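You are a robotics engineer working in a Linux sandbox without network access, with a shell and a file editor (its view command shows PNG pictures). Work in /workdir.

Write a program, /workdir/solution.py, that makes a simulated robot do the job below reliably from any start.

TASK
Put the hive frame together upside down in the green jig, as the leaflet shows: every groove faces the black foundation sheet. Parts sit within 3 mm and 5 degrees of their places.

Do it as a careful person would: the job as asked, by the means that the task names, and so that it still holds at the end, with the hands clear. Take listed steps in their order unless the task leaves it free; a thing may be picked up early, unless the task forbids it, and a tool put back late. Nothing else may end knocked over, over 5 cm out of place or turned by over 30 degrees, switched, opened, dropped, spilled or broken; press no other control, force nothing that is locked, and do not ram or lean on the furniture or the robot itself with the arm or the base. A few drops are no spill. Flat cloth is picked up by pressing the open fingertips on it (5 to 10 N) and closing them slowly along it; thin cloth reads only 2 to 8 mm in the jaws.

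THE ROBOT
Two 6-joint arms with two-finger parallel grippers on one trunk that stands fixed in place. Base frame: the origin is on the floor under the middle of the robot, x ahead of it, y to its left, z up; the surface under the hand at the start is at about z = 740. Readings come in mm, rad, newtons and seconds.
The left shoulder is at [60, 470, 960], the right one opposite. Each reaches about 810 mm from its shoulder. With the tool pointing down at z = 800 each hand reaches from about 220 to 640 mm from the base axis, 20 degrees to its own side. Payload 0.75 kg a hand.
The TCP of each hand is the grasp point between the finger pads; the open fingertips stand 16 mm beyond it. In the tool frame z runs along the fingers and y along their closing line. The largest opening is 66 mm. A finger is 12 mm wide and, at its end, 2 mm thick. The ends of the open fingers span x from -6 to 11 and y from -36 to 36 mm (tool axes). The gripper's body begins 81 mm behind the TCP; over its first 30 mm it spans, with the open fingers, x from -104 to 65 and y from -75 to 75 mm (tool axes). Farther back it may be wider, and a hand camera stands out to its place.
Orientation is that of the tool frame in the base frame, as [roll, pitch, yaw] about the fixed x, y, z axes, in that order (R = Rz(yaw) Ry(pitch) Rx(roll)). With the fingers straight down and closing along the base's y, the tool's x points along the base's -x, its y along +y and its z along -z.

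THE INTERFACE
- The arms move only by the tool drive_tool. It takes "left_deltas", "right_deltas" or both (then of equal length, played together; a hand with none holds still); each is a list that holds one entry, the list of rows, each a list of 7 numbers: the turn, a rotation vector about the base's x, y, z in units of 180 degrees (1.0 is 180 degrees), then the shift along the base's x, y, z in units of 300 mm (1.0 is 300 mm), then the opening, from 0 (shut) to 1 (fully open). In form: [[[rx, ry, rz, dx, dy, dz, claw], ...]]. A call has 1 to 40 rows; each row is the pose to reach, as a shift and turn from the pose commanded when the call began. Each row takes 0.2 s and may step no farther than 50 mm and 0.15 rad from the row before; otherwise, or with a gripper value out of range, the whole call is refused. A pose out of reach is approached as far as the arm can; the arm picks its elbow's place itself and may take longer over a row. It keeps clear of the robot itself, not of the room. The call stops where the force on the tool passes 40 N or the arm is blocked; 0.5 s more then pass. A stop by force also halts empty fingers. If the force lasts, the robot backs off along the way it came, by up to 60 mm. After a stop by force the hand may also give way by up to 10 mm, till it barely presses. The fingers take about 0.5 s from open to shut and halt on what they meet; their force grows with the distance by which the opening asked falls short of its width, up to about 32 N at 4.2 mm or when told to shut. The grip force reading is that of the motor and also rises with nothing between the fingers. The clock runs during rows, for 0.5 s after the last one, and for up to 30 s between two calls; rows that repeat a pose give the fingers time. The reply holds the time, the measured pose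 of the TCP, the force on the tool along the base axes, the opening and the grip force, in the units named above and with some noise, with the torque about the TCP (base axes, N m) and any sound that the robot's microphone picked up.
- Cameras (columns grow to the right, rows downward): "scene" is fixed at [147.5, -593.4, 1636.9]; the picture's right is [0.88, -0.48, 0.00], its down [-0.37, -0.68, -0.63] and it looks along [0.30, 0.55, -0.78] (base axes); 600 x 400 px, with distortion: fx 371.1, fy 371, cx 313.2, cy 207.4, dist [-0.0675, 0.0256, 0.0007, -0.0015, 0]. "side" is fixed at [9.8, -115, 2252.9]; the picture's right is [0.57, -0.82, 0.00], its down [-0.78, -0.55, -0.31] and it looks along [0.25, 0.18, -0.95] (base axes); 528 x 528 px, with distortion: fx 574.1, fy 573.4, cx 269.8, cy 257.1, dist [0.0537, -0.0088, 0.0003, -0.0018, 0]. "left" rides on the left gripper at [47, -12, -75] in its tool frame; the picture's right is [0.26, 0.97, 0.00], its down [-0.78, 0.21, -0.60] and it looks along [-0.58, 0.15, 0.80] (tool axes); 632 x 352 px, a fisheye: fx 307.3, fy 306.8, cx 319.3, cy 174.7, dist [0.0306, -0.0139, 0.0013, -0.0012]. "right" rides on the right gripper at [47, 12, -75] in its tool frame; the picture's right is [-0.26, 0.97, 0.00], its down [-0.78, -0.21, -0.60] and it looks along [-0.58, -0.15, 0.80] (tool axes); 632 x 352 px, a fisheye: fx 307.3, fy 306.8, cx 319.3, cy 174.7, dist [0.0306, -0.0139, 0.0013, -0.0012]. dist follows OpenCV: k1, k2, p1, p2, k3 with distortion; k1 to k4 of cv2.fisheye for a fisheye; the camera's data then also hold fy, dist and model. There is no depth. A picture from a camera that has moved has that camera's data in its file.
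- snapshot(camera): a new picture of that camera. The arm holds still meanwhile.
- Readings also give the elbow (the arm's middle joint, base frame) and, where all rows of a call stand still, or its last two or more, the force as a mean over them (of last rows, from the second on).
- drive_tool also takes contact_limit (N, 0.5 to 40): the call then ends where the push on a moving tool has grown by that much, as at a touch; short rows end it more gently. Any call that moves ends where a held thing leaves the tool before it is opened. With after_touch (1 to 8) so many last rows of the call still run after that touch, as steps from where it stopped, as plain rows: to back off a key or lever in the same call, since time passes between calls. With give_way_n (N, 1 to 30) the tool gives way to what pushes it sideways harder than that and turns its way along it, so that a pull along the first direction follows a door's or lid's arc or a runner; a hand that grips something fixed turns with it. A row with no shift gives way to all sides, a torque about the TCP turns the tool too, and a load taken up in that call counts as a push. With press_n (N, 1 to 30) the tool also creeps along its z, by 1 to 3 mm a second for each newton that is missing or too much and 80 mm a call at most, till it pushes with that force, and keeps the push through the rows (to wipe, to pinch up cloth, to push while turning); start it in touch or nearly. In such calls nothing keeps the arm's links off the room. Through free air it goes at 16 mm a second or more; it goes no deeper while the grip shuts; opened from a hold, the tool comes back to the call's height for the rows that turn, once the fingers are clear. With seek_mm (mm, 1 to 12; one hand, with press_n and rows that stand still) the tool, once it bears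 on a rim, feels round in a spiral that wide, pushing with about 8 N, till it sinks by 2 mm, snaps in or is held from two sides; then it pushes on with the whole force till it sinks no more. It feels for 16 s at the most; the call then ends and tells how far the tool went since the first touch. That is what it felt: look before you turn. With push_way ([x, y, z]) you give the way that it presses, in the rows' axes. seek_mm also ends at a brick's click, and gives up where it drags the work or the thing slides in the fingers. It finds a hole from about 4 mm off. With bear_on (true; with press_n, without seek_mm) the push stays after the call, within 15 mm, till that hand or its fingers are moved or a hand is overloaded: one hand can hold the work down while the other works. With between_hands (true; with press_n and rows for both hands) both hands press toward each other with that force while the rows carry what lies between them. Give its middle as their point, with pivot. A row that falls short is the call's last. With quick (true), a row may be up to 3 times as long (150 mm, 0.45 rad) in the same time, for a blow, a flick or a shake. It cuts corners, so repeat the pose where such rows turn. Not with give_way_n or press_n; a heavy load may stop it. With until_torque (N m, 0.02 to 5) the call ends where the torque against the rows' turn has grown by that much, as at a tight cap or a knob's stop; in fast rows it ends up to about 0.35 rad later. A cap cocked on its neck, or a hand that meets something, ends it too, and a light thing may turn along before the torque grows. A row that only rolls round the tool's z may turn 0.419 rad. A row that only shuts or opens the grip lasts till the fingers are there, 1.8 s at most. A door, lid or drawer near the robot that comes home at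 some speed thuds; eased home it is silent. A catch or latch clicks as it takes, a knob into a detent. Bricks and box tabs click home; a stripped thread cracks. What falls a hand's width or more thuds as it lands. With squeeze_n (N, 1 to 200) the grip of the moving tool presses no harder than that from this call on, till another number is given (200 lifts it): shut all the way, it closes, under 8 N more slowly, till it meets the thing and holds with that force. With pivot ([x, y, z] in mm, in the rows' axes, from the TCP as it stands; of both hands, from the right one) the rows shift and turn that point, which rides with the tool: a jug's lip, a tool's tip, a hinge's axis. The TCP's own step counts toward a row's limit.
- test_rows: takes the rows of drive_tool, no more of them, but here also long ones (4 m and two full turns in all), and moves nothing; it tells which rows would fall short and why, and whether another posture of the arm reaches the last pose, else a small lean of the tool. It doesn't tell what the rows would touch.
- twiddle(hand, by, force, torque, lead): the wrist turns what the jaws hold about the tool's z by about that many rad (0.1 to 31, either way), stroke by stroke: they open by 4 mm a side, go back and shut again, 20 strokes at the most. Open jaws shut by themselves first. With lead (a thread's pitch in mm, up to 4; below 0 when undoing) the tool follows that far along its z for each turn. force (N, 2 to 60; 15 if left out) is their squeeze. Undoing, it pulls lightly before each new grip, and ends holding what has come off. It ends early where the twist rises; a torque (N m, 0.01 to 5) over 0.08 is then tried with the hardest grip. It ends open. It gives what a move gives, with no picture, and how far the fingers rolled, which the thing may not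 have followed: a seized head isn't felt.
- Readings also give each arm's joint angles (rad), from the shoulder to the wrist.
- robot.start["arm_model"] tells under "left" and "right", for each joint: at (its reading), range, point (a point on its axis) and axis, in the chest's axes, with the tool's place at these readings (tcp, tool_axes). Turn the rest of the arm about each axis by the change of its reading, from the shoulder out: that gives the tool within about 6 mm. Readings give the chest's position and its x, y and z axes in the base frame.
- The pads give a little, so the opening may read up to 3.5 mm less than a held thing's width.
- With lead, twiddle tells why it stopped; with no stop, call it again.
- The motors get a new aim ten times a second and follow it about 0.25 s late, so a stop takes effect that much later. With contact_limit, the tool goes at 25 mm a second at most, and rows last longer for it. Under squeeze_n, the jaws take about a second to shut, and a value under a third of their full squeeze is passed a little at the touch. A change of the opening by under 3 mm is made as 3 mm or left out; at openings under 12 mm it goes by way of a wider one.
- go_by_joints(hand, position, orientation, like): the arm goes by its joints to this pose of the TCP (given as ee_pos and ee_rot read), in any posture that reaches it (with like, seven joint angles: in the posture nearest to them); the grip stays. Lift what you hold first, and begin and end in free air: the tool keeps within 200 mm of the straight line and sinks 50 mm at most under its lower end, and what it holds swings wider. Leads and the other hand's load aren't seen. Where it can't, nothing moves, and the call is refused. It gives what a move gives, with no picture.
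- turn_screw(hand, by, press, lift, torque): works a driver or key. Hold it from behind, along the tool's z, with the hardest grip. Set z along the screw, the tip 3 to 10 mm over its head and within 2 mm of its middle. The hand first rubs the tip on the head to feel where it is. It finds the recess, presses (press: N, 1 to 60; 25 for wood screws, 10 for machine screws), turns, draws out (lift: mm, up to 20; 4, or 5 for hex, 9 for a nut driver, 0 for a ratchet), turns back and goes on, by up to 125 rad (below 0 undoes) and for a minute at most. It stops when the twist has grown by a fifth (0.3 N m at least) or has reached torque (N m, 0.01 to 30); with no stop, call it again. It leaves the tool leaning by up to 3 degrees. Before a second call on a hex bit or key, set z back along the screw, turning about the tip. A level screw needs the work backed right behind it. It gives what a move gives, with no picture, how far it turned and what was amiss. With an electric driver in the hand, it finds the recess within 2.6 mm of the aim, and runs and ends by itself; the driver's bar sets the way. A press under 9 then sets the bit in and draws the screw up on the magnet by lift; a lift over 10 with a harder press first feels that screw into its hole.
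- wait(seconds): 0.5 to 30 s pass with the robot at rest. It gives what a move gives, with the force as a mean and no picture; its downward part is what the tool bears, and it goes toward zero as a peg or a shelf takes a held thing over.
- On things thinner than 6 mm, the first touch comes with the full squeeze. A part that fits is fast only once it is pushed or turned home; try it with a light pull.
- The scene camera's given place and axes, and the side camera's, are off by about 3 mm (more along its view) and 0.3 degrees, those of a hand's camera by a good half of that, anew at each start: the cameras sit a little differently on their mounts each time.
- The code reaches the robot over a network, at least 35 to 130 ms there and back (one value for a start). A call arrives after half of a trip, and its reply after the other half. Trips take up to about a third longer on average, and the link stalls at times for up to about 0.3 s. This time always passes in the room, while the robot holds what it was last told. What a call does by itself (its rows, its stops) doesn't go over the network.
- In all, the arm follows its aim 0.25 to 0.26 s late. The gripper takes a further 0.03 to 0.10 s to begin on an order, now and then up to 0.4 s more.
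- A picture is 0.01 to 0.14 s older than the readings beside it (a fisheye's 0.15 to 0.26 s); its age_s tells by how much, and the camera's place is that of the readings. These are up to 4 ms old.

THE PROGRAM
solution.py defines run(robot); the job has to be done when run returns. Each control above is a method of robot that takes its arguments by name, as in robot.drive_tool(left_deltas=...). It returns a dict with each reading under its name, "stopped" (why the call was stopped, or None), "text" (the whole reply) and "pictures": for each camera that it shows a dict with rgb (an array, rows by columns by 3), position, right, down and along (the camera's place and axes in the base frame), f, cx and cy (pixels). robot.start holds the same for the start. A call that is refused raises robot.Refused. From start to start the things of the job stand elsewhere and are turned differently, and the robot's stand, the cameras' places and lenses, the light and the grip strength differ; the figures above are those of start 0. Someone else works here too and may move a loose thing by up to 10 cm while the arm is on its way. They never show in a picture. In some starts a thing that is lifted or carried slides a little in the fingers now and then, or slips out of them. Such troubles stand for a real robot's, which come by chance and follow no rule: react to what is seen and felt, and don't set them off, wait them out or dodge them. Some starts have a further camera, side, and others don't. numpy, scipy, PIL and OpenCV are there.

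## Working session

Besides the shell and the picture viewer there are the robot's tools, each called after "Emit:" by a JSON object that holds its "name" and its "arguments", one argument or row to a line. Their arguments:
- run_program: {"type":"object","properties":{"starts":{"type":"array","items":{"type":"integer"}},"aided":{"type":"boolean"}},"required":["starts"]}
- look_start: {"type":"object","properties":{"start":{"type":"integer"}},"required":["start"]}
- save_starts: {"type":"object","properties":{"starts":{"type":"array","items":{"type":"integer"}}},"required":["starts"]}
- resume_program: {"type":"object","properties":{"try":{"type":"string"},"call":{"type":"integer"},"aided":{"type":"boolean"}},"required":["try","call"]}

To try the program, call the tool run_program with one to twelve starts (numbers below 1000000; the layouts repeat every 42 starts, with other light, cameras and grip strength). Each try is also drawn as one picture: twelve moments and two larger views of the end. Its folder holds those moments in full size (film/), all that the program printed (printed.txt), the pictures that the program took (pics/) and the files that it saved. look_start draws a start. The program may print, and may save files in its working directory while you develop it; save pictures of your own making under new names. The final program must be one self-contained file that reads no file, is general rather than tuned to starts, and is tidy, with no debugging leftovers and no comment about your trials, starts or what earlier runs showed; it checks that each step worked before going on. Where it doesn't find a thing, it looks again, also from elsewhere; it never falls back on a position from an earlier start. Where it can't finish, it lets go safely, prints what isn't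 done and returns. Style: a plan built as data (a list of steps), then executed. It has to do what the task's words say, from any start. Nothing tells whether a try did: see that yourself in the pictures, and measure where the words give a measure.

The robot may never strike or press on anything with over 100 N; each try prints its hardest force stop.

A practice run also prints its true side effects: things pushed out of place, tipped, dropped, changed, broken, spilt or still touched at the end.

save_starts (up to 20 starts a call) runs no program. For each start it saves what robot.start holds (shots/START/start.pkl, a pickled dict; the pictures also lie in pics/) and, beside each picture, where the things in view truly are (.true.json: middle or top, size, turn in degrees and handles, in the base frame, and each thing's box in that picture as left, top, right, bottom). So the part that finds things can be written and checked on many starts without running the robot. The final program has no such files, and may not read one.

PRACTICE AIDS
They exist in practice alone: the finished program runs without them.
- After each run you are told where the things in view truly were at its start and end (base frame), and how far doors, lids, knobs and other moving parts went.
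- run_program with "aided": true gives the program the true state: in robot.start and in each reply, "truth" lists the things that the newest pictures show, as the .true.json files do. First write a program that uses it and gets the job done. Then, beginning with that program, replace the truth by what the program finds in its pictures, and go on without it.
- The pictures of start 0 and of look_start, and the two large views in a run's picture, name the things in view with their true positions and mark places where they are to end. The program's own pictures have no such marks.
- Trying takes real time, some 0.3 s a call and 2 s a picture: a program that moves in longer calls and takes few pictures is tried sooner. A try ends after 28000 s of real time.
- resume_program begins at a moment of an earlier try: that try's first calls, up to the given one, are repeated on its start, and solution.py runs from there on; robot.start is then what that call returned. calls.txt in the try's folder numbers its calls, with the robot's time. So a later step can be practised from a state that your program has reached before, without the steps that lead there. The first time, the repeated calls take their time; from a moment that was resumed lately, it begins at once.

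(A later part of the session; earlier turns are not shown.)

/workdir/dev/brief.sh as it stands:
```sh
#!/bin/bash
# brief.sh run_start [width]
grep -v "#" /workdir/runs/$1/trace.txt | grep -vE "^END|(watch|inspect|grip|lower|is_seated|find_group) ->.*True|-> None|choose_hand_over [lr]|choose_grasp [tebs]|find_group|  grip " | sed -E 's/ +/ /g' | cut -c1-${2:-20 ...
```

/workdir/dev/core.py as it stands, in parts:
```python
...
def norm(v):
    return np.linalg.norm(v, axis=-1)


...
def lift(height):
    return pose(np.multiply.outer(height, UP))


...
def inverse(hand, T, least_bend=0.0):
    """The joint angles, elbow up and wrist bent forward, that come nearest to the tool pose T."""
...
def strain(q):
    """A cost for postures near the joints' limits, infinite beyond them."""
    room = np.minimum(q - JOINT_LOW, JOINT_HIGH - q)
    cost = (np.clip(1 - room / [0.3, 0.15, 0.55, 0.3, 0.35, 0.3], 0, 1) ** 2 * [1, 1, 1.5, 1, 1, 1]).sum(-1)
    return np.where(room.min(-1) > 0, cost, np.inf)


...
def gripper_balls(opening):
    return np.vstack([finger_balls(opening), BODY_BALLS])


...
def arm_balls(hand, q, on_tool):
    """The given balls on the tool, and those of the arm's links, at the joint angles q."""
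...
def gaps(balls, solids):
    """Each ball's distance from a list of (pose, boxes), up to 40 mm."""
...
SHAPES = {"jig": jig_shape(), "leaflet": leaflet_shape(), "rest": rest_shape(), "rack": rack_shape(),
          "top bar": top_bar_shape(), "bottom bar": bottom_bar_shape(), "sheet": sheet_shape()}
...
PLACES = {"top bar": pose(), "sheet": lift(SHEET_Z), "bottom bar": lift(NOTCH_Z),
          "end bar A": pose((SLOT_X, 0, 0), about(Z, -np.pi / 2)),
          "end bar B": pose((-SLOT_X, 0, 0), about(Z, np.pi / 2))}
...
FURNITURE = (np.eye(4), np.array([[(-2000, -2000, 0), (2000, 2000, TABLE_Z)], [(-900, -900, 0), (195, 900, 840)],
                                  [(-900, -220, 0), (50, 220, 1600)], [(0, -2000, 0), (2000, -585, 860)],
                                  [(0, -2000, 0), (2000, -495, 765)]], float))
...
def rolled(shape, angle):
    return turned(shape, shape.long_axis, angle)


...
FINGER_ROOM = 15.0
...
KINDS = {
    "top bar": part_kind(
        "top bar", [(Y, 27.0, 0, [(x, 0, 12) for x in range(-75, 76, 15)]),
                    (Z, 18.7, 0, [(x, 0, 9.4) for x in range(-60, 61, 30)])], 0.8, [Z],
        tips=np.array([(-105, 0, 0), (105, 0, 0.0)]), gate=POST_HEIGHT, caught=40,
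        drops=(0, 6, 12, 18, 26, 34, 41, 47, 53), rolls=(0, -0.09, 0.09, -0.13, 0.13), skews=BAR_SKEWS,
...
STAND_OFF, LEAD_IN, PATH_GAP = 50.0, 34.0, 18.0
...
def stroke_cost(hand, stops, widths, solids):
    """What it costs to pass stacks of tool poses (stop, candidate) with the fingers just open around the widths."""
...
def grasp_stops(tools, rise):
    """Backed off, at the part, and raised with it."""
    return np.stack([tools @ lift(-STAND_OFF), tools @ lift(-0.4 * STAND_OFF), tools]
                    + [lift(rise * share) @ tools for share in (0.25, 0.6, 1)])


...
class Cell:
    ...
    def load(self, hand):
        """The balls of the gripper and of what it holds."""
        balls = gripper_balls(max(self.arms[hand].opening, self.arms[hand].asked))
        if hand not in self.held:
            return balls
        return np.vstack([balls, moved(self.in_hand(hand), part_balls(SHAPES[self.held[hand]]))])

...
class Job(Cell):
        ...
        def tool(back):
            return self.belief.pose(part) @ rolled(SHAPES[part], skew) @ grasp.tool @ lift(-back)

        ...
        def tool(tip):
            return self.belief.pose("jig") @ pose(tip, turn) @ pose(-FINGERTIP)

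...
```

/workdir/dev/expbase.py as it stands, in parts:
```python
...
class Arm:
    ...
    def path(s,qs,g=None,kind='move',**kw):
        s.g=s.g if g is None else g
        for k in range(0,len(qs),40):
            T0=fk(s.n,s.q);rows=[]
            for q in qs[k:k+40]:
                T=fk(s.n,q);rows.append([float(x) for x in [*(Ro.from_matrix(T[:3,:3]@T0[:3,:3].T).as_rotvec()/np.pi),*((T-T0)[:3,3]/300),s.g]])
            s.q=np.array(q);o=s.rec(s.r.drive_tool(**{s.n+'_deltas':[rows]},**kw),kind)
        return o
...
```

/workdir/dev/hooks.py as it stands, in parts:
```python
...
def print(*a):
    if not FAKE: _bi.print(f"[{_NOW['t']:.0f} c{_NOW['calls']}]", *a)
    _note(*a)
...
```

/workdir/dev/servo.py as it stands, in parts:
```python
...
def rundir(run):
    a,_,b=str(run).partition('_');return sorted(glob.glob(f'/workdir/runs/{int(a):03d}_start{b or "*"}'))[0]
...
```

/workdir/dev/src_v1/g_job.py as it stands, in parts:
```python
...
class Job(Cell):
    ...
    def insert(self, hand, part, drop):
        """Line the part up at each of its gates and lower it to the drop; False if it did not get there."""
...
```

```bash
cd /workdir; dev/brief.sh 034_start329 250 | awk '/end bar B/{f=1} f' | sed -n 1,130p
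```

```text
[ 318.4 c152] locate end bar B
[ 318.4 c152] inspect left end bar B
[ 323.9 c155] choose_grasp -> (left, G(p=[-0. -2. 80.] z=[ 0. 1. -0.2] x=[ 0. -0.2 -1. ] w=28.4 c=0.61)) (1.5s cpu)
[ 323.9 c155] close_in left end bar B G(p=[-0. -2. 80.] z=[ 0. 1. -0.2] x=[ 0. -0.2 -1. ] w=28.4 c=0.61) 0.0
[ 351.7 c167] creep left True q3 1.82 turn [ 0. -0.3 0.4] (-36.7 -23.0 9) (-31.3 -20.0 7) (-26.2 -16.9 5) (-21.1 -13.4 6) (-16.4 -10.6 3) (-11.6 -7.4 4) (-7.1 -4.7 1) (-1.2 -1.6 1) (0.2 -0.6 0)
[ 355.6 c170] lift_clear left end bar B
[ 355.6 c170] inspect right end bar B
[ 355.6 c171] choose_hand_over -> (G(p=[ 8. -0. 141.] z=[-0.9 0. -0.3] x=[-0.3 0. 0.9] w=9.6 c=1.41), T[401.2 72.5 838.2]) (0.1s cpu)
[ 355.6 c171] hand_over left end bar B G(p=[ 8. -0. 141.] z=[-0.9 0. -0.3] x=[-0.3 0. 0.9] w=9.6 c=1.41) T[401.2 72.5 838.2]
[ 355.6 c171] park right
[ 366.6 c173] inspect right end bar B
[ 370.4 c175] close_in right end bar B G(p=[ 8. -0. 141.] z=[-0.9 0. -0.3] x=[-0.3 0. 0.9] w=9.6 c=1.41)
[ 397.2 c187] creep right True q3 1.45 turn [ 0.1 -0.4 -0. ] (-7.9 -42.3 17) (-7.2 -37.0 13) (-5.4 -31.9 12) (-4.9 -26.0 9) (-3.3 -20.8 9) (-3.1 -15.8 5) (-2.7 -10.1 3) (-0.6 -4.4 2) (0.3 0.1 1)
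[ 398.7 c188] let_go left 27.4
[ 402.6 c190] put right end bar B Way(c=1.17 s=0 roll=0.04 drop=0)
[ 402.6 c190] park left
[ 421.8 c194] watch left end bar B 0.5 4
[ 450.6 c204] lower right end bar B Way(c=1.05 s=0 roll=0.04 drop=0)
[ 467.9 c213] creep right True q3 0.62 turn [-0.1 -0.1 0.2] (0.1 0.0 25) (-0.5 0.1 16) (1.3 1.2 16) (-0.8 0.1 7) (-0.4 -0.2 3) (-0.5 -0.4 2) (2.6 1.6 6) (-1.0 -1.7 -5) (0.1 -0.3 -1)
[ 522.0 c240] creep right False q3 0.70 turn [ 0.2 -0.8 0.3] (0.9 0.5 33) (0.4 0.2 31) (-3.2 0.0 26) (0.1 0.5 22) (0.1 0.1 19) (0.9 0.3 19) (0.7 0.3 17) (-0.7 -0.1 15) (-0.5 0.1 13) (-0.5 0.2 12) (-0.5 0.4 12) (0.5 0.6 12) (0.7 0.6 12) (0.6 0.0 11)
[ 522.0 c241] watch left end bar B 1.0 2
[ 528.9 c244] height end bar B
[ 528.9 c244] height -> 11.3 (0.0s cpu)
[ 528.9 c244] stir right
[ 543.7 c249] creep right False q3 0.70 turn [ 0. -1.1 0.2] (0.1 1.6 11) (1.8 1.1 11) (2.7 0.5 11) (1.9 -0.0 11)
[ 543.7 c250] watch left end bar B 1.0 2
[ 551.9 c254] height end bar B
[ 551.9 c254] height -> 11.2 (0.0s cpu)
[ 551.9 c254] stir right
[ 566.9 c259] creep right False q3 0.71 turn [ 0.1 -1. 0.2] (-0.7 1.4 11) (0.4 1.3 11) (2.0 0.9 11) (2.2 0.2 11)
[ 566.9 c260] watch left end bar B 1.0 2
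[ 577.3 c264] height end bar B
[ 577.3 c264] height -> 10.5 (0.0s cpu)
[ 577.3 c264] stir right
[ 583.2 c265] lower -> False (6.4s cpu)
Trying to stand the right end bar on it: the end bar B did not go in.
[ 586.1 c266] lift_clear right end bar B
[ 586.1 c266] inspect left end bar B
[ 589.0 c268] put right end bar B Way(c=0.94 s=0 roll=0.04 drop=0)
[ 590.6 c270] watch left end bar B 0.5 4
[ 604.8 c277] lower right end bar B Way(c=0.90 s=0 roll=0.04 drop=0)
[ 624.1 c287] creep right True q3 0.71 turn [ 0.2 -0. -0.1] (-0.5 0.0 24) (-0.2 0.7 20) (0.8 1.5 18) (0.7 -0.1 12) (0.5 -0.2 9) (-0.2 -1.3 3) (0.1 0.3 2) (0.9 0.9 2) (0.9 0.9 1) (-0.5 -0.1 -2)
[ 660.0 c305] creep right False q3 0.73 turn [-0.1 -0.8 -0.2] (0.9 0.5 52) (1.4 -1.3 49) (1.9 -1.2 46) (1.4 -1.3 41) (0.5 -2.0 35) (0.4 -1.1 29) (0.6 -0.8 25) (0.5 -1.3 21) (1.1 -0.9 16) (0.1 -1.7 11) (2.5 0.0 11) (2.8 -0.6 11) (2.4 -1.2 11) (1.7 -1.
[ 660.0 c306] watch left end bar B 1.0 2
[ 667.1 c309] height end bar B
[ 667.1 c309] height -> 12.1 (0.0s cpu)
[ 667.1 c309] stir right
[ 681.8 c314] creep right False q3 0.73 turn [ 0. -1.3 0. ] (1.2 -1.7 12) (1.8 -0.8 12) (2.1 -1.0 12) (3.1 -0.5 12)
[ 681.8 c315] watch left end bar B 1.0 2
[ 687.2 c319] height end bar B
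[ 687.2 c319] height -> 12.2 (0.0s cpu)
[ 687.2 c319] stir right
[ 707.5 c326] creep right False q3 0.75 turn [ 0.2 -1.5 0. ] (1.6 -1.4 13) (1.4 -1.5 12) (3.1 -0.8 12) (4.0 -0.4 12) (3.7 -0.8 12) (3.5 -1.0 12)
[ 707.5 c327] watch left end bar B 1.0 2
[ 719.2 c331] height end bar B
[ 719.2 c331] height -> 12.3 (0.0s cpu)
[ 719.2 c331] stir right
[ 725.0 c332] lower -> False (5.0s cpu)
Trying to stand the right end bar on it: the end bar B did not go in.
[ 727.9 c333] lift_clear right end bar B
[ 727.9 c333] inspect left end bar B
[ 731.6 c335] put right end bar B Way(c=0.87 s=0 roll=0.04 drop=0)
[ 733.4 c337] watch left end bar B 0.5 4
[ 743.5 c344] lower right end bar B Way(c=0.97 s=0 roll=0.04 drop=0)
[ 758.1 c351] creep right True q3 0.66 turn [-0.1 -0.1 0.1] (1.7 1.9 31) (-0.6 -0.5 24) (0.9 0.2 21) (0.2 0.3 17) (-1.1 -1.7 7) (0.7 1.3 4) (-0.6 -0.1 -3)
[ 842.6 c392] creep right False q3 0.72 turn [ 0.5 -0.9 0.3] (0.5 1.0 21) (-0.2 0.7 20) (0.0 1.1 19) (-0.7 1.0 18) (-0.4 1.5 18) (0.1 2.0 17) (0.2 0.9 16) (0.3 1.2 14) (1.0 1.4 12) (0.2 0.8 11) (0.3 0.8 11) (0.2 1.3 11) (0.5 1.1 11) (0.8 0.9 11)
[ 842.6 c393] watch left end bar B 1.0 2
[ 850.9 c396] height end bar B
[ 850.9 c396] height -> 11.3 (0.0s cpu)
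[ 850.9 c396] stir right
[ 865.5 c401] creep right False q3 0.72 turn [ 0.7 -1.3 -0. ] (0.2 1.5 11) (1.2 1.2 11) (1.6 1.3 11) (2.6 1.2 11)
[ 865.5 c402] watch left end bar B 1.0 2
[ 869.5 c405] height end bar B
[ 869.5 c405] height -> 12.2 (0.0s cpu)
[ 869.5 c405] stir right
[ 884.6 c410] creep right False q3 0.75 turn [ 0.6 -1.3 0.2] (0.1 1.6 12) (1.8 1.5 12) (2.8 1.1 11) (2.5 1.0 11)
[ 884.6 c411] watch left end bar B 1.0 2
[ 888.3 c414] height end bar B
[ 888.3 c414] height -> 10.6 (0.0s cpu)
[ 888.3 c414] stir right
[ 894.1 c415] lower -> False (4.9s cpu)
[ 896.1 c416] ** drive_tool ['right_deltas'] ['stops so far: 1, the hardest at 40 N', 'stopped in row 8 (right hand): the force on the tool passed its limit at 40 N (the readings are from after the stop); the commanded pose is now the measured one'] 
Trying to stand the right end bar on it: the right arm was stopped.
[ 896.1 c416] set_down right
[ 896.1 c416] park left
[ 898.1 c417] ** go_by_joints ['hand', 'position', 'orientation', 'like'] ['stops so far: 1, the hardest at 40 N'] None
[ 904.6 c418] ** drive_tool ['left_deltas'] ['stops so far: 1, the hardest at 40 N'] None
[ 904.6 c418] back_off right
[ 906.1 c419] ** go_by_joints ['hand', 'position', 'orientation', 'like'] ['stops so far: 1, the hardest at 40 N'] None
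[ 908.0 c420] ** drive_tool ['right_deltas'] ['stops so far: 2, the hardest at 40 N', 'stopped in row 7 (right hand): the force on the tool passed its limit at 40 N (the readings are from after the stop); the commanded pose is now the measured one'] 
Trying to stand the right end bar on it: the right arm was stopped.
[ 908.0 c420] set_down right
[ 908.0 c420] park left
[ 909.7 c421] ** go_by_joints ['hand', 'position', 'orientation', 'like'] ['stops so far: 2, the hardest at 40 N'] None
[ 911.1 c422] ** drive_tool ['left_deltas'] ['stops so far: 2, the hardest at 40 N'] None
[ 911.1 c422] back_off right
[ 912.2 c423] ** go_by_joints ['hand', 'position', 'orientation', 'like'] ['stops so far: 2, the hardest at 40 N'] None
[ 914.2 c424] ** drive_tool ['right_deltas'] ['stops so far: 3, the hardest at 40 N', 'stopped in row 8 (right hand): the force on the tool passed its limit at 40 N (the readings are from after the stop); the commanded pose is now the measured one'] 
Trying to stand the right end bar on it: the right arm was stopped.
[ 914.2 c424] set_down right
[ 914.2 c424] park left
[ 916.2 c425] ** go_by_joints ['hand', 'position', 'orientation', 'like'] ['stops so far: 3, the hardest at 40 N'] None
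[ 917.6 c426] ** drive_tool ['left_deltas'] ['stops so far: 3, the hardest at 40 N'] None
[ 917.6 c426] back_off right
[ 919.1 c427] ** go_by_joints ['hand', 'position', 'orientation', 'like'] ['stops so far: 3, the hardest at 40 N'] None
[ 921.2 c428] ** drive_tool ['right_deltas'] ['stops so far: 4, the hardest at 40 N', 'stopped in row 8 (right hand): the force on the tool passed its limit at 40 N (the readings are from after the stop); the commanded pose is now the measured one'] 
Trying to stand the right end bar on it: the right arm was stopped.
[ 921.2 c428] set_down right
[ 921.2 c428] park left
[ 922.9 c429] ** go_by_joints ['hand', 'position', 'orientation', 'like'] ['stops so far: 4, the hardest at 40 N'] None
[ 924.3 c430] ** drive_tool ['left_deltas'] ['stops so far: 4, the hardest at 40 N'] None
[ 924.3 c430] back_off right
[ 925.6 c431] ** go_by_joints ['hand', 'position', 'orientation', 'like'] ['stops so far: 4, the hardest at 40 N'] None
[ 928.1 c432] ** drive_tool ['right_deltas'] ['stops so far: 5, the hardest at 40 N', 'stopped in row 10 (right hand): the force on the tool passed its limit at 40 N (the readings are from after the stop); the commanded pose is now the measured one']
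Trying to stand the right end bar on it: the right arm was stopped.
[ 928.1 c432] set_down right
[ 929.4 c433] ** go_by_joints ['hand', 'position', 'orientation', 'like'] ['stops so far: 5, the hardest at 40 N'] None
[ 934.4 c434] ** drive_tool ['right_deltas'] ['stops so far: 5, the hardest at 40 N', 'stopped in row 21 (right hand): the held thing left the tool; the commanded pose is now the measured one'] stopped in row 21 (right hand): the held thing left the 
Trying to stand the right end bar on it: the end bar B left the right hand.
[ 934.4 c434] give_up
[ 934.4 c434] park left
[ 935.2 c435] ** go_by_joints ['hand', 'position', 'orientation', 'like'] ['stops so far: 5, the hardest at 40 N'] None
[ 936.5 c436] ** drive_tool ['left_deltas'] ['stops so far: 5, the hardest at 40 N'] None
[ 936.5 c436] park right
[ 937.3 c437] ** go_by_joints ['hand', 'position', 'orientation', 'like'] ['stops so far: 5, the hardest at 40 N'] None
[ 942.0 c438] ** drive_tool ['right_deltas'] ['stops so far: 5, the hardest at 40 N'] None
Not done: stand the right end bar on it; slide in the sheet; set the bottom bar on top; check the frame; take the hands away.
```

```bash
cd /workdir; for s in 35 77 119 161 203 245 287; do echo "== $s"; dev/brief.sh 034_start$s 190 | grep -E "choose_(grasp|hand_over) ->|Trying| put | lower [lr]|seated|nudge|set_down" | sed -E 's/ \([0-9.]+s cpu\)//; s/x=\[[^]]*\] //'; done | awk '/==/{n=0} n++<26'
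```

```text
== 35
[ 52.5 c25] choose_grasp -> (right, G(p=[21. -0. 17.] z=[-0.8 0. -0.6] w=27.0 c=0.20))
[ 92.1 c43] choose_hand_over -> (G(p=[-70. -0. 20.] z=[ 0.8 0. -0.6] w=27.0 c=6.90), T[464.1 70.1 954.1])
[ 149.3 c63] put left top bar Way(c=5.44 s=1 roll=-0.13 drop=53)
[ 189.6 c76] lower left top bar Way(c=5.22 s=0 roll=-0.13 drop=53)
[ 231.9 c101] seated? top bar True [0.3 1. 1.5] 1.7 deg
[ 240.5 c104] choose_grasp -> (left, G(p=[-2. -0. 75.] z=[ 0.9 0. -0.3] w=9.6 c=0.00))
[ 275.6 c119] put left end bar A Way(c=0.00 s=0 roll=0.00 drop=0)
[ 324.1 c132] lower left end bar A Way(c=0.00 s=0 roll=0.00 drop=0)
[ 378.3 c160] seated? end bar A True [ 0.9 -0.1 0.4] 0.4 deg
[ 384.4 c163] choose_grasp -> (left, G(p=[-0. -2. 80.] z=[ 0. 1. -0.2] w=28.4 c=0.61))
[ 426.6 c180] choose_hand_over -> (G(p=[ 8. -0. 141.] z=[-0.9 0. -0.3] w=9.6 c=1.52), T[438. -3.6 838.5])
[ 479.4 c200] put right end bar B Way(c=1.34 s=0 roll=0.04 drop=0)
[ 517.4 c213] lower right end bar B Way(c=1.37 s=0 roll=0.04 drop=0)
Trying to stand the right end bar on it: the end bar B did not go in.
[ 622.9 c263] choose_hand_over -> (G(p=[-2. -0. 90.] z=[1. 0. 0.] w=9.6 c=0.03), T[386.4 53.7 951.3])
[ 675.1 c282] choose_hand_over -> (G(p=[ 8. -0. 141.] z=[-0.9 0. -0.3] w=9.6 c=1.47), T[404.8 -31.3 873.4])
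[ 719.5 c301] put right end bar B Way(c=1.39 s=0 roll=0.04 drop=0)
[ 759.0 c314] lower right end bar B Way(c=1.42 s=0 roll=0.04 drop=0)
[ 849.6 c362] seated? end bar B True [0.5 0.2 1.2] 0.5 deg
[ 856.6 c364] choose_grasp -> (left, G(p=[-90. -0. 111.] z=[1. 0. 0.] w=3.0 c=1.08))
[ 894.0 c381] put left sheet Way(c=3.76 s=3 roll=0.00 drop=90)
[ 926.8 c392] lower left sheet Way(c=3.86 s=0 roll=0.00 drop=90)
[ 981.8 c423] seated? sheet False [ 2.8 0.2 -1.7] 1.6 deg
Trying to slide in the sheet: the sheet is not in its seat.
[ 991.2 c426] seated? sheet True [ 0.9 -0. -1.3] 0.3 deg
== 77
[ 38.3 c22] choose_grasp -> (right, G(p=[16. -0. 14.] z=[-0.6 0. -0.8] w=27.0 c=0.05))
[ 79.6 c40] choose_hand_over -> (G(p=[-65. -0. 18.] z=[ 0.6 0. -0.8] w=27.0 c=6.40), T[471.7 -4. 906.4])
[ 129.7 c60] put left top bar Way(c=5.92 s=1 roll=-0.13 drop=53)
Trying to lay in the top bar: the top bar has slid too far in the left hand.
[ 149.9 c72] choose_hand_over -> (G(p=[-1. 2. 9.] z=[ 0.3 -0.9 0. ] w=18.7 c=0.01), T[379.7 -51.7 937.1])
[ 200.4 c92] choose_hand_over -> (G(p=[65. -0. 18.] z=[-0.6 0. -0.8] w=27.0 c=6.24), T[360.6 -78.7 931.7])
[ 240.0 c111] put left top bar Way(c=5.26 s=0 roll=-0.13 drop=53)
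[ 267.2 c122] lower left top bar Way(c=5.06 s=0 roll=-0.13 drop=53)
[ 301.1 c143] seated? top bar True [-0. 0.3 1. ] 1.4 deg
[ 308.2 c146] choose_grasp -> (left, G(p=[-2. -0. 75.] z=[ 0.9 0. -0.3] w=9.6 c=0.00))
[ 345.0 c163] put left end bar A Way(c=0.00 s=0 roll=0.00 drop=0)
[ 392.6 c175] lower left end bar A Way(c=0.00 s=0 roll=0.00 drop=0)
[ 455.1 c210] seated? end bar A True [ 0.3 -0.3 0.7] 0.5 deg
[ 462.1 c213] choose_grasp -> (left, G(p=[-0. -2. 80.] z=[ 0. 1. -0.2] w=28.4 c=0.60))
[ 491.3 c228] choose_hand_over -> (G(p=[ 8. -0. 141.] z=[-0.9 0. -0.3] w=9.6 c=1.63), T[274.9 108.1 897.4])
[ 536.2 c247] put right end bar B Way(c=1.38 s=0 roll=0.04 drop=0)
[ 568.4 c257] lower right end bar B Way(c=1.21 s=0 roll=0.04 drop=0)
[ 680.5 c315] seated? end bar B True [-0.7 -0. 0.2] 0.6 deg
[ 687.4 c317] choose_grasp -> (left, G(p=[-84. -0. 111.] z=[1. 0. 0.] w=3.0 c=0.93))
[ 724.5 c334] put left sheet Way(c=3.86 s=3 roll=0.00 drop=90)
[ 757.0 c345] lower left sheet Way(c=3.69 s=0 roll=0.00 drop=90)
[ 814.4 c378] seated? sheet True [-0.6 0.6 1.5] 0.9 deg
[ 817.8 c380] choose_grasp -> (right, G(p=[ 5. -0. 11.] z=[-0.6 0. -0.8] w=25.2 c=0.16))
[ 853.4 c398] choose_hand_over -> (G(p=[-83. -0. 8.] z=[ 0.9 0. -0.3] w=25.2 c=2.67), T[371.2 -6.6 929.8])
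[ 898.8 c417] put left bottom bar Way(c=1.84 s=1 roll=-0.05 drop=0)
== 119
[ 36.6 c23] choose_grasp -> (right, G(p=[21. -0. 17.] z=[-0.8 0. -0.6] w=27.0 c=0.20))
[ 69.0 c40] choose_hand_over -> (G(p=[-65. -0. 18.] z=[ 0.6 0. -0.8] w=27.0 c=6.47), T[456.4 4.1 909.3])
Trying to lay in the top bar: the top bar left the right hand.
[ 158.7 c63] choose_grasp -> (right, G(p=[-26. -0. 19.] z=[-0.5 0. -0.9] w=27.0 c=0.76))
[ 197.2 c81] choose_hand_over -> (G(p=[-85. -0. 20.] z=[ 0.8 0. -0.6] w=27.0 c=7.48), T[395.3 92.1 921.3])
[ 242.4 c101] choose_hand_over -> (G(p=[ 1. -2. 9.] z=[-0.5 0.9 0. ] w=18.7 c=0.00), T[338.8 -37.6 927.5])
[ 291.8 c121] choose_hand_over -> (G(p=[-65. -0. 18.] z=[ 0.6 0. -0.8] w=27.0 c=6.37), T[398. -25.9 944.7])
[ 332.9 c141] set_down left
Trying to lay in the top bar: no hand can take the top bar to its seat.
[ 431.7 c171] choose_grasp -> (left, G(p=[68. -0. 22.] z=[-0.6 0. -0.8] w=27.0 c=1.60))
Trying to lay in the top bar: the top bar left the left hand.
[ 552.6 c208] choose_grasp -> (left, G(p=[68. -0. 22.] z=[-0.6 0. -0.8] w=27.0 c=1.60))
[ 596.4 c227] put left top bar Way(c=4.91 s=0 roll=-0.13 drop=53)
[ 626.0 c238] lower left top bar Way(c=4.75 s=0 roll=-0.13 drop=53)
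[ 671.9 c265] seated? top bar True [-0.1 0.3 0.2] 1.1 deg
[ 677.9 c268] choose_grasp -> (left, G(p=[-2. -0. 75.] z=[ 0.9 0. -0.3] w=9.6 c=0.00))
[ 715.2 c285] put left end bar A Way(c=0.00 s=0 roll=0.00 drop=0)
[ 760.3 c297] lower left end bar A Way(c=0.00 s=0 roll=0.00 drop=0)
[ 824.0 c331] seated? end bar A True [-0.5 -0.6 0.7] 0.5 deg
[ 832.9 c334] choose_grasp -> (left, G(p=[-0. -2. 43.] z=[ 0. 0.9 -0.3] w=35.0 c=0.66))
[ 860.8 c350] choose_hand_over -> (G(p=[ 8. -0. 139.] z=[-1. 0. -0.2] w=9.6 c=1.34), T[362.2 -27.7 833.1])
[ 909.1 c369] put right end bar B Way(c=1.06 s=0 roll=0.04 drop=0)
[ 942.7 c382] lower right end bar B Way(c=1.02 s=0 roll=0.04 drop=0)
[1029.3 c428] seated? end bar B True [-0.5 0.4 0. ] 0.9 deg
[1033.9 c430] choose_grasp -> (left, G(p=[-90. -0. 128.] z=[1. 0. 0.] w=3.0 c=1.26))
== 161
[ 42.5 c23] choose_grasp -> (right, G(p=[16. -0. 14.] z=[-0.6 0. -0.8] w=27.0 c=0.05))
[ 82.9 c41] choose_hand_over -> (G(p=[-65. -0. 18.] z=[ 0.6 0. -0.8] w=27.0 c=6.35), T[455. 3.9 912.5])
[ 131.9 c60] put left top bar Way(c=5.67 s=1 roll=-0.13 drop=53)
[ 153.6 c71] lower left top bar Way(c=5.46 s=0 roll=-0.13 drop=53)
[ 193.1 c92] seated? top bar True [-0.1 0.4 0.3] 1.5 deg
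[ 200.2 c95] choose_grasp -> (left, G(p=[-2. -0. 75.] z=[ 0.9 0. -0.3] w=9.6 c=0.00))
[ 239.4 c111] put left end bar A Way(c=0.00 s=0 roll=0.00 drop=0)
[ 264.9 c120] lower left end bar A Way(c=0.00 s=0 roll=0.00 drop=0)
[ 312.4 c147] seated? end bar A True [ 0.6 -0.3 1.8] 0.6 deg
[ 319.4 c150] choose_grasp -> (left, G(p=[-0. -2. 43.] z=[ 0. 0.9 -0.3] w=35.0 c=0.66))
[ 354.6 c167] choose_hand_over -> (G(p=[ 8. -0. 139.] z=[-1. 0. -0.2] w=9.6 c=1.33), T[471.7 127.3 859.1])
[ 401.5 c186] choose_hand_over -> (G(p=[-1. -0. 56.] z=[0.3 0. 0.9] w=9.6 c=0.04), T[396.3 153.6 946.5])
[ 449.7 c206] choose_hand_over -> (G(p=[ 8. -0. 139.] z=[-1. 0. -0.2] w=9.6 c=1.34), T[452.4 99.6 971.3])
[ 493.4 c226] set_down right
Trying to stand the right end bar on it: no hand can take the end bar B to its seat.
[ 600.0 c262] choose_grasp -> (left, G(p=[-0. 13. 49.] z=[ 0. -0.9 -0.5] w=35.0 c=3.75))
[ 641.3 c280] choose_hand_over -> (G(p=[ 8. -0. 139.] z=[-1. 0. -0.2] w=9.6 c=1.36), T[ 492.2 97.6 1001.2])
[ 676.3 c297] put right end bar B Way(c=1.05 s=0 roll=0.04 drop=0)
[ 713.6 c310] lower right end bar B Way(c=0.99 s=0 roll=0.04 drop=0)
Trying to stand the right end bar on it: the end bar B did not go in.
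[ 825.8 c360] put right end bar B Way(c=0.96 s=0 roll=0.04 drop=0)
[ 851.4 c371] lower right end bar B Way(c=0.94 s=0 roll=0.04 drop=0)
Trying to stand the right end bar on it: the end bar B did not go in.
[ 967.8 c424] put right end bar B Way(c=0.91 s=0 roll=0.04 drop=0)
[ 988.0 c434] lower right end bar B Way(c=0.87 s=0 roll=0.04 drop=0)
== 203
[ 49.5 c24] choose_grasp -> (right, G(p=[16. -0. 14.] z=[-0.6 0. -0.8] w=27.0 c=0.05))
[ 81.6 c41] choose_hand_over -> (G(p=[-65. -0. 18.] z=[ 0.6 0. -0.8] w=27.0 c=6.39), T[457.5 -58.7 895.9])
[ 126.6 c60] put left top bar Way(c=5.68 s=1 roll=-0.13 drop=53)
Trying to lay in the top bar: the top bar has slid too far in the left hand.
[ 148.7 c72] choose_hand_over -> (G(p=[-0. 2. 9.] z=[ 0.2 -1. 0. ] w=18.7 c=0.00), T[ 392. -134.2 923.4])
[ 192.8 c91] choose_hand_over -> (G(p=[65. -0. 18.] z=[-0.6 0. -0.8] w=27.0 c=6.26), T[371.7 -83. 899.2])
[ 234.4 c110] put left top bar Way(c=5.19 s=0 roll=-0.13 drop=53)
Trying to lay in the top bar: the top bar has slid too far in the left hand.
[ 263.3 c123] choose_hand_over -> (G(p=[-1. -2. 9.] z=[0.5 0.9 0. ] w=18.7 c=0.03), T[441.5 11.1 906.1])
[ 308.0 c141] choose_hand_over -> (G(p=[65. -0. 18.] z=[-0.6 0. -0.8] w=27.0 c=6.20), T[437.7 -32.3 949.8])
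[ 356.5 c162] put left top bar Way(c=5.38 s=0 roll=-0.13 drop=53)
Trying to lay in the top bar: the top bar has slid too far in the left hand.
[ 381.0 c173] set_down left
[ 474.8 c204] choose_grasp -> (left, G(p=[-68. -0. 22.] z=[ 0.6 0. -0.8] w=27.0 c=1.60))
[ 511.6 c222] put left top bar Way(c=4.79 s=1 roll=-0.13 drop=53)
[ 533.0 c232] lower left top bar Way(c=4.76 s=0 roll=-0.13 drop=53)
[ 571.4 c257] seated? top bar True [-0. 0.3 0.6] 1.2 deg
[ 576.8 c260] choose_grasp -> (left, G(p=[-2. -0. 75.] z=[ 0.9 0. -0.3] w=9.6 c=0.00))
[ 613.9 c276] put left end bar A Way(c=0.00 s=0 roll=0.00 drop=0)
[ 643.9 c287] lower left end bar A Way(c=0.00 s=0 roll=0.00 drop=0)
[ 692.4 c315] seated? end bar A True [-1. 0.1 -0.3] 0.4 deg
[ 698.5 c318] choose_grasp -> (left, G(p=[-0. -2. 80.] z=[ 0. 1. -0.2] w=28.4 c=0.61))
[ 735.0 c334] choose_hand_over -> (G(p=[ 8. -0. 141.] z=[-0.9 0. -0.3] w=9.6 c=1.48), T[328. 134.3 912.9])
[ 781.1 c353] put right end bar B Way(c=1.15 s=0 roll=0.04 drop=0)
[ 812.0 c363] lower right end bar B Way(c=0.94 s=0 roll=0.04 drop=0)
== 245
[ 48.5 c24] choose_grasp -> (right, G(p=[21. -0. 17.] z=[-0.8 0. -0.6] w=27.0 c=0.20))
[ 90.3 c42] choose_hand_over -> (G(p=[-65. -0. 18.] z=[ 0.6 0. -0.8] w=27.0 c=6.30), T[469.1 52.9 925.8])
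[ 138.9 c61] put left top bar Way(c=5.36 s=1 roll=-0.13 drop=53)
[ 162.3 c72] lower left top bar Way(c=5.29 s=0 roll=-0.13 drop=53)
[ 204.2 c98] seated? top bar False [-2.5 -0.4 44.9] 18.8 deg
Trying to lay in the top bar: the top bar is not in its seat.
[ 214.2 c101] seated? top bar False [-1.1 -0.8 44.1] 23.5 deg
[ 214.2 c101] choose_grasp -> (left, G(p=[16. -0. 14.] z=[-0.6 0. -0.8] w=27.0 c=0.05))
[ 246.2 c119] choose_hand_over -> (G(p=[-30. -2. 9.] z=[0.2 1. 0. ] w=18.7 c=0.21), T[349.4 17.4 901.1])
[ 282.9 c137] choose_hand_over -> (G(p=[65. -0. 18.] z=[-0.6 0. -0.8] w=27.0 c=6.32), T[394.5 82.5 918.2])
[ 333.8 c158] put left top bar Way(c=5.38 s=0 roll=-0.13 drop=53)
[ 365.1 c170] lower left top bar Way(c=5.58 s=0 roll=-0.13 drop=53)
[ 401.5 c193] seated? top bar True [-0.8 0.3 1.4] 1.6 deg
[ 408.9 c196] choose_grasp -> (left, G(p=[-2. -0. 75.] z=[ 0.9 0. -0.3] w=9.6 c=0.00))
[ 439.2 c211] put left end bar A Way(c=0.00 s=0 roll=0.00 drop=0)
[ 469.9 c221] lower left end bar A Way(c=0.00 s=0 roll=0.00 drop=0)
[ 536.6 c253] seated? end bar A True [0.3 0.9 0.6] 0.6 deg
[ 543.0 c256] choose_grasp -> (left, G(p=[-0. -2. 80.] z=[ 0. 1. -0.2] w=28.4 c=0.61))
[ 577.8 c273] choose_hand_over -> (G(p=[ 8. -0. 141.] z=[-0.9 0. -0.3] w=9.6 c=1.37), T[315.5 117.6 867.2])
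[ 619.5 c291] put right end bar B Way(c=1.17 s=0 roll=0.04 drop=0)
[ 654.2 c303] lower right end bar B Way(c=0.99 s=0 roll=0.04 drop=0)
[ 769.3 c361] seated? end bar B True [-1.2 -0.1 -0.6] 0.5 deg
[ 776.9 c363] choose_grasp -> (left, G(p=[-84. -0. 111.] z=[1. 0. 0.] w=3.0 c=0.93))
[ 813.0 c380] put left sheet Way(c=3.92 s=3 roll=0.00 drop=90)
[ 851.8 c391] lower left sheet Way(c=3.79 s=0 roll=0.00 drop=90)
== 287
[ 37.3 c22] choose_grasp -> (right, G(p=[16. -0. 14.] z=[-0.6 0. -0.8] w=27.0 c=0.05))
[ 80.8 c40] choose_hand_over -> (G(p=[-65. -0. 18.] z=[ 0.6 0. -0.8] w=27.0 c=6.20), T[457.3 41. 949.5])
[ 128.9 c58] put left top bar Way(c=5.19 s=1 roll=-0.13 drop=53)
Trying to lay in the top bar: the top bar has slid too far in the left hand.
[ 161.5 c72] choose_hand_over -> (G(p=[-1. 2. 9.] z=[ 0.3 -0.9 0. ] w=18.7 c=0.11), T[333. 68.5 927.6])
[ 208.1 c91] choose_hand_over -> (G(p=[65. -0. 18.] z=[-0.6 0. -0.8] w=27.0 c=6.18), T[351.5 16.7 934.7])
[ 242.6 c110] put left top bar Way(c=5.25 s=0 roll=-0.13 drop=53)
[ 276.5 c122] lower left top bar Way(c=5.05 s=0 roll=-0.13 drop=53)
[ 310.2 c142] seated? top bar True [-0.7 0.1 0.3] 0.8 deg
[ 318.0 c145] choose_grasp -> (left, G(p=[-2. -0. 75.] z=[ 0.9 0. -0.3] w=9.6 c=0.00))
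[ 348.5 c160] put left end bar A Way(c=0.00 s=0 roll=0.00 drop=0)
[ 386.1 c171] lower left end bar A Way(c=0.00 s=0 roll=0.00 drop=0)
[ 446.1 c204] seated? end bar A True [-1. -0.4 0.1] 0.4 deg
[ 458.3 c208] choose_grasp -> (left, G(p=[-0. -2. 80.] z=[ 0. 1. -0.2] w=28.4 c=0.62))
[ 494.3 c224] choose_hand_over -> (G(p=[ 8. -0. 141.] z=[-0.9 0. -0.3] w=9.6 c=1.39), T[362.9 127.1 881.6])
[ 540.1 c243] put right end bar B Way(c=1.05 s=0 roll=0.04 drop=0)
[ 573.0 c255] lower right end bar B Way(c=0.91 s=0 roll=0.04 drop=0)
[ 666.6 c302] seated? end bar B True [ 0.3 -0. -0.3] 1.1 deg
[ 671.6 c304] choose_grasp -> (left, G(p=[-84. -0. 128.] z=[1. 0. 0.] w=3.0 c=1.11))
[ 709.2 c321] put left sheet Way(c=3.08 s=3 roll=0.00 drop=70)
[ 740.1 c332] lower left sheet Way(c=2.67 s=0 roll=0.00 drop=50)
[ 814.1 c370] seated? sheet True [-0.2 -0.2 -0.6] 0.3 deg
[ 817.8 c372] choose_grasp -> (right, G(p=[ 5. -0. 11.] z=[-0.6 0. -0.8] w=25.2 c=0.15))
[ 860.5 c391] choose_hand_over -> (G(p=[-77. -0. 6.] z=[ 0.9 0. -0.3] w=25.2 c=2.35), T[342.4 -61.2 916.8])
[ 908.9 c410] put left bottom bar Way(c=1.64 s=1 roll=-0.05 drop=0)
```

```bash
cd /workdir/dev; cat > why.py <<'E'
import sys,pickle;sys.path.insert(0,'/workdir/dev')
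from core import *
from servo import rundir
np.set_printoptions(precision=2, suppress=True, linewidth=200)
run,call,part,hand=sys.argv[1],int(sys.argv[2]),sys.argv[3],sys.argv[4]
L=pickle.load(open(rundir(run)+'/log.pkl','rb'))
e=[e for e in L if e['call']<=call][-1]; print(e['call'],e['cam'],e['held'])
P={n:e['eye']@T for n,T in (e.get('after') or {n:v[0] for n,v in e['before'].items()}).items()}
g=np.array(eval(sys.argv[5])) if len(sys.argv)>5 else None
sol=[FURNITURE]+[(T,SHAPES[n].boxes) for n,T in P.items() if n!=part]; names=['furn']+[n for n in P if n!=part]
print({n:T[:3,3] for n,T in P.items()})
kind=KINDS[part]; G=kind.grasps
i=(norm(G.tool[:,:3,3]-g[:3])+30*norm(G.tool[:,:3,2]-g[3:6])+30*norm(G.tool[:,:3,0]-g[6:9])).argmin(); tool=G.tool[i]; w=G.width[i]
seat=P['jig']@PLACES[part]
for sym in kind.symmetries:
  for roll in kind.rolls:
    drop=kind.drops[-1]
    t=lift(drop)@seat@rolled(SHAPES[part],roll)@sym@tool
    st=grasp_stops(t[None],kind.gate+LEAD_IN-drop); c=stroke_cost(hand,st,np.array([w]),sol)
    if np.isfinite(c[0]):
        q=inverse(hand,st[:,0]); print(roll,c); print(q, strain(q))
        b=arm_balls(hand,q,gripper_balls(w+FINGER_ROOM))
        for n,s in zip(names,sol):
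            gp=gaps(b,[s]); 
            if gp.min()<20: print(n,'fingers',gp[:,:60].min(1),'body',gp[:,60:].min(1),gp[:,60:].argmin(1))
E
grep -m3 -A0 "choose_hand_over ->" ../runs/034_start161/trace.txt | head -0; grep "choose_hand_over -> (G" ../runs/034_start161/trace.txt | sed -n 2p;  grep "choose_hand_over -> (G" ../runs/034_start203/trace.txt | sed -n '1p;3p'
```

```text
[ 354.6 c167]   choose_hand_over -> (G(p=[  8.  -0. 139.] z=[-1.   0.  -0.2] x=[-0.2  0.   1. ] w=9.6 c=1.33), T[471.7 127.3 859.1]) (0.1s cpu)
[  81.6 c41]   choose_hand_over -> (G(p=[-65.  -0.  18.] z=[ 0.6  0.  -0.8] x=[-0.8  0.  -0.6] w=27.0 c=6.39), T[457.5 -58.7 895.9]) (0.7s cpu)
[ 192.8 c91]   choose_hand_over -> (G(p=[65. -0. 18.] z=[-0.6  0.  -0.8] x=[ 0.8  0.  -0.6] w=27.0 c=6.26), T[371.7 -83.  899.2]) (0.9s cpu)
```

```bash
cd /workdir/dev; python3 why.py 34_161 186 "end bar B" right "[8,0,139,-1,0,-0.2,-0.2,0,1]";  python3 why.py 34_203 110 "top bar" left "[65,0,18,-0.6,0,-0.8,0.8,0,-0.6]"
```

```text
173 right {'left': 'end bar B'}
{'jig': array([642.62,  80.35, 754.39]), 'leaflet': array([737.14, -52.49, 740.29]), 'rest': array([ 566.92, -192.01,  740.26]), 'top bar': array([643.58,  80.72, 755.06]), 'bottom bar': array([ 597.04, -193.03,  760.32]), 'rack': array([556.05, 402.51, 739.9 ]), 'end bar A': array([643.56, 177.99, 755.46]), 'end bar B': array([472.96, 126.77, 861.09]), 'sheet': array([579.7 , 420.77, 750.01])}
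0.04 [0.86]
[[ 0.93  0.99  1.05 -1.74  0.88 -1.1 ]
 [ 0.89  1.09  0.88 -1.7   0.84 -1.2 ]
 [ 0.86  1.16  0.73 -1.64  0.81 -1.29]
 [ 0.86  1.12  0.74 -1.61  0.8  -1.33]
 [ 0.86  1.07  0.74 -1.56  0.8  -1.41]
 [ 0.86  1.02  0.71 -1.49  0.81 -1.51]] [0.   0.24 1.22 0.74 0.41 0.38]
98 left {'right': 'top bar'}
{'jig': array([642.15,  78.48, 754.63]), 'leaflet': array([735.71, -55.92, 741.01]), 'rest': array([ 565.56, -188.36,  741.68]), 'top bar': array([369.4 , -83.7 , 901.26]), 'bottom bar': array([ 595.13, -194.49,  761.66]), 'rack': array([551.14, 392.07, 739.04]), 'end bar A': array([497.96, 416.07, 748.83]), 'end bar B': array([554.99, 333.93, 749.3 ]), 'sheet': array([579.86, 412.08, 749.01])}
-0.13 [1.47]
[[ 0.29  1.    0.76  0.71  1.14 -1.56]
 [ 0.32  1.09  0.66  0.7   1.13 -1.53]
 [ 0.34  1.16  0.58  0.69  1.13 -1.5 ]
 [ 0.34  1.15  0.57  0.69  1.14 -1.49]
 [ 0.34  1.13  0.56  0.68  1.16 -1.47]
 [ 0.34  1.12  0.54  0.67  1.19 -1.45]] [0.26 0.73 1.66 1.55 1.44 1.39]
jig fingers [34.39 12.95  6.35 13.93 24.28 36.12] body [40. 40. 40. 40. 40. 40.] [0 0 0 0 0 0]
```

```bash
cd /workdir; python3 - <<'E'
import pickle
s=pickle.load(open('shots/35/start.pkl','rb'))
m=s['arm_model']['right']
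print(m if not isinstance(m,dict) else {k:(v if k!='joints' else [(j['range']) for j in v]) for k,v in m.items()})
E
grep -h "^END [lr][ei][fg]" runs/034*/trace.txt
```

```text
{'at': [1.0917, 0.50807, 0.0, 0.90356, 0.0, 1.74673, 1.08682], 'range': [[-3.05433, 3.05433], [-1.81514, 1.22173], [0.0, 0.0], [0.03491, 3.10669], [-3.05433, 3.05433], [-1.8326, 2.19911], [-3.05433, 3.05433]], 'point': [[60.0, -470.0, -48.0], [60.0, -470.0, 0.0], [60.0, -470.0, 0.0], [151.3, -294.3, 233.2], [242.3, -119.1, 264.9], [287.8, -31.5, 280.7], [287.0, -33.0, 176.0]], 'axis': [[0.0, 0.0, 1.0], [-0.8874, 0.4611, 0.0], [0.0, 0.0, 0.0], [-0.8874, 0.4611, 0.0], [0.4552, 0.8761, 0.1586], [-0.8874, 0.4611, 0.0], [-0.0076, -0.0148, -0.9999]], 'slides': [False, False, False, False, False, False, False], 'tcp': [286.4, -34.5, 81.0], 'tool_axes': [[-1.0, -0.004, 0.0069], [-0.0041, 0.9999, -0.0148], [-0.0068, -0.0148, -0.9999]]}
END left [-1.94  0.01 -0.13  4.59  0.51  2.23] [ 0.    0.06 -0.16 -0.32 -0.02  0.  ]
END right [-0.29  0.34 -0.3   1.49 -0.67  2.24] [ 0.   -0.12  0.02  0.42 -0.1   0.  ]
END left [-1.92  0.13 -0.22  4.51  0.49  2.32] [ 0.   -0.04  0.   -0.18 -0.21  0.  ]
END right [-0.38  0.39 -0.43  1.54 -0.63  2.37] [ 0.   -0.12  0.04  0.24 -0.13  0.  ]
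END left [-1.94 -0.07  0.05  4.57  0.53  2.56] [ 0.    0.06 -0.26 -0.24  0.06  0.  ]
END right [-0.34  0.25 -0.38  1.49 -0.69  2.38] [ 0.   -0.09  0.13  0.36  0.03  0.  ]
END left [-1.9   0.05 -0.14  4.57  0.56  2.27] [ 0.    0.02 -0.13 -0.25  0.09  0.  ]
END right [-0.33  0.27 -0.36  1.51 -0.67  2.37] [ 0.   -0.07  0.02  0.14 -0.06  0.  ]
END left [-1.92  0.01 -0.31  4.59  0.45  2.13] [ 0.    0.03  0.02 -0.21 -0.29  0.  ]
END right [-0.32  0.17 -0.25  1.48 -0.7   2.21] [ 0.   -0.04  0.01  0.15 -0.11  0.  ]
END left [-1.94 -0.03 -0.07  4.59  0.52  2.33] [ 0.    0.09 -0.23 -0.24 -0.23  0.  ]
END right [-0.33  0.3  -0.53  1.52 -0.65  2.33] [ 0.   -0.07  0.2   0.35 -0.49  0.  ]
END left [-1.91  0.12 -0.23  4.6   0.5   2.32] [ 0.   -0.03 -0.02 -0.09 -0.03  0.  ]
END right [-0.34  0.17 -0.4   1.48 -0.71  2.25] [ 0.   -0.05  0.13  0.23 -0.12  0.  ]
END left [-1.97 -0.34 -0.19  4.58  0.45  2.25] [0.   0.16 0.03 0.3  0.11 0.  ]
END right [-0.3   0.35 -0.32  1.5  -0.67  2.38] [ 0.   -0.11 -0.01  0.24 -0.07  0.  ]
```

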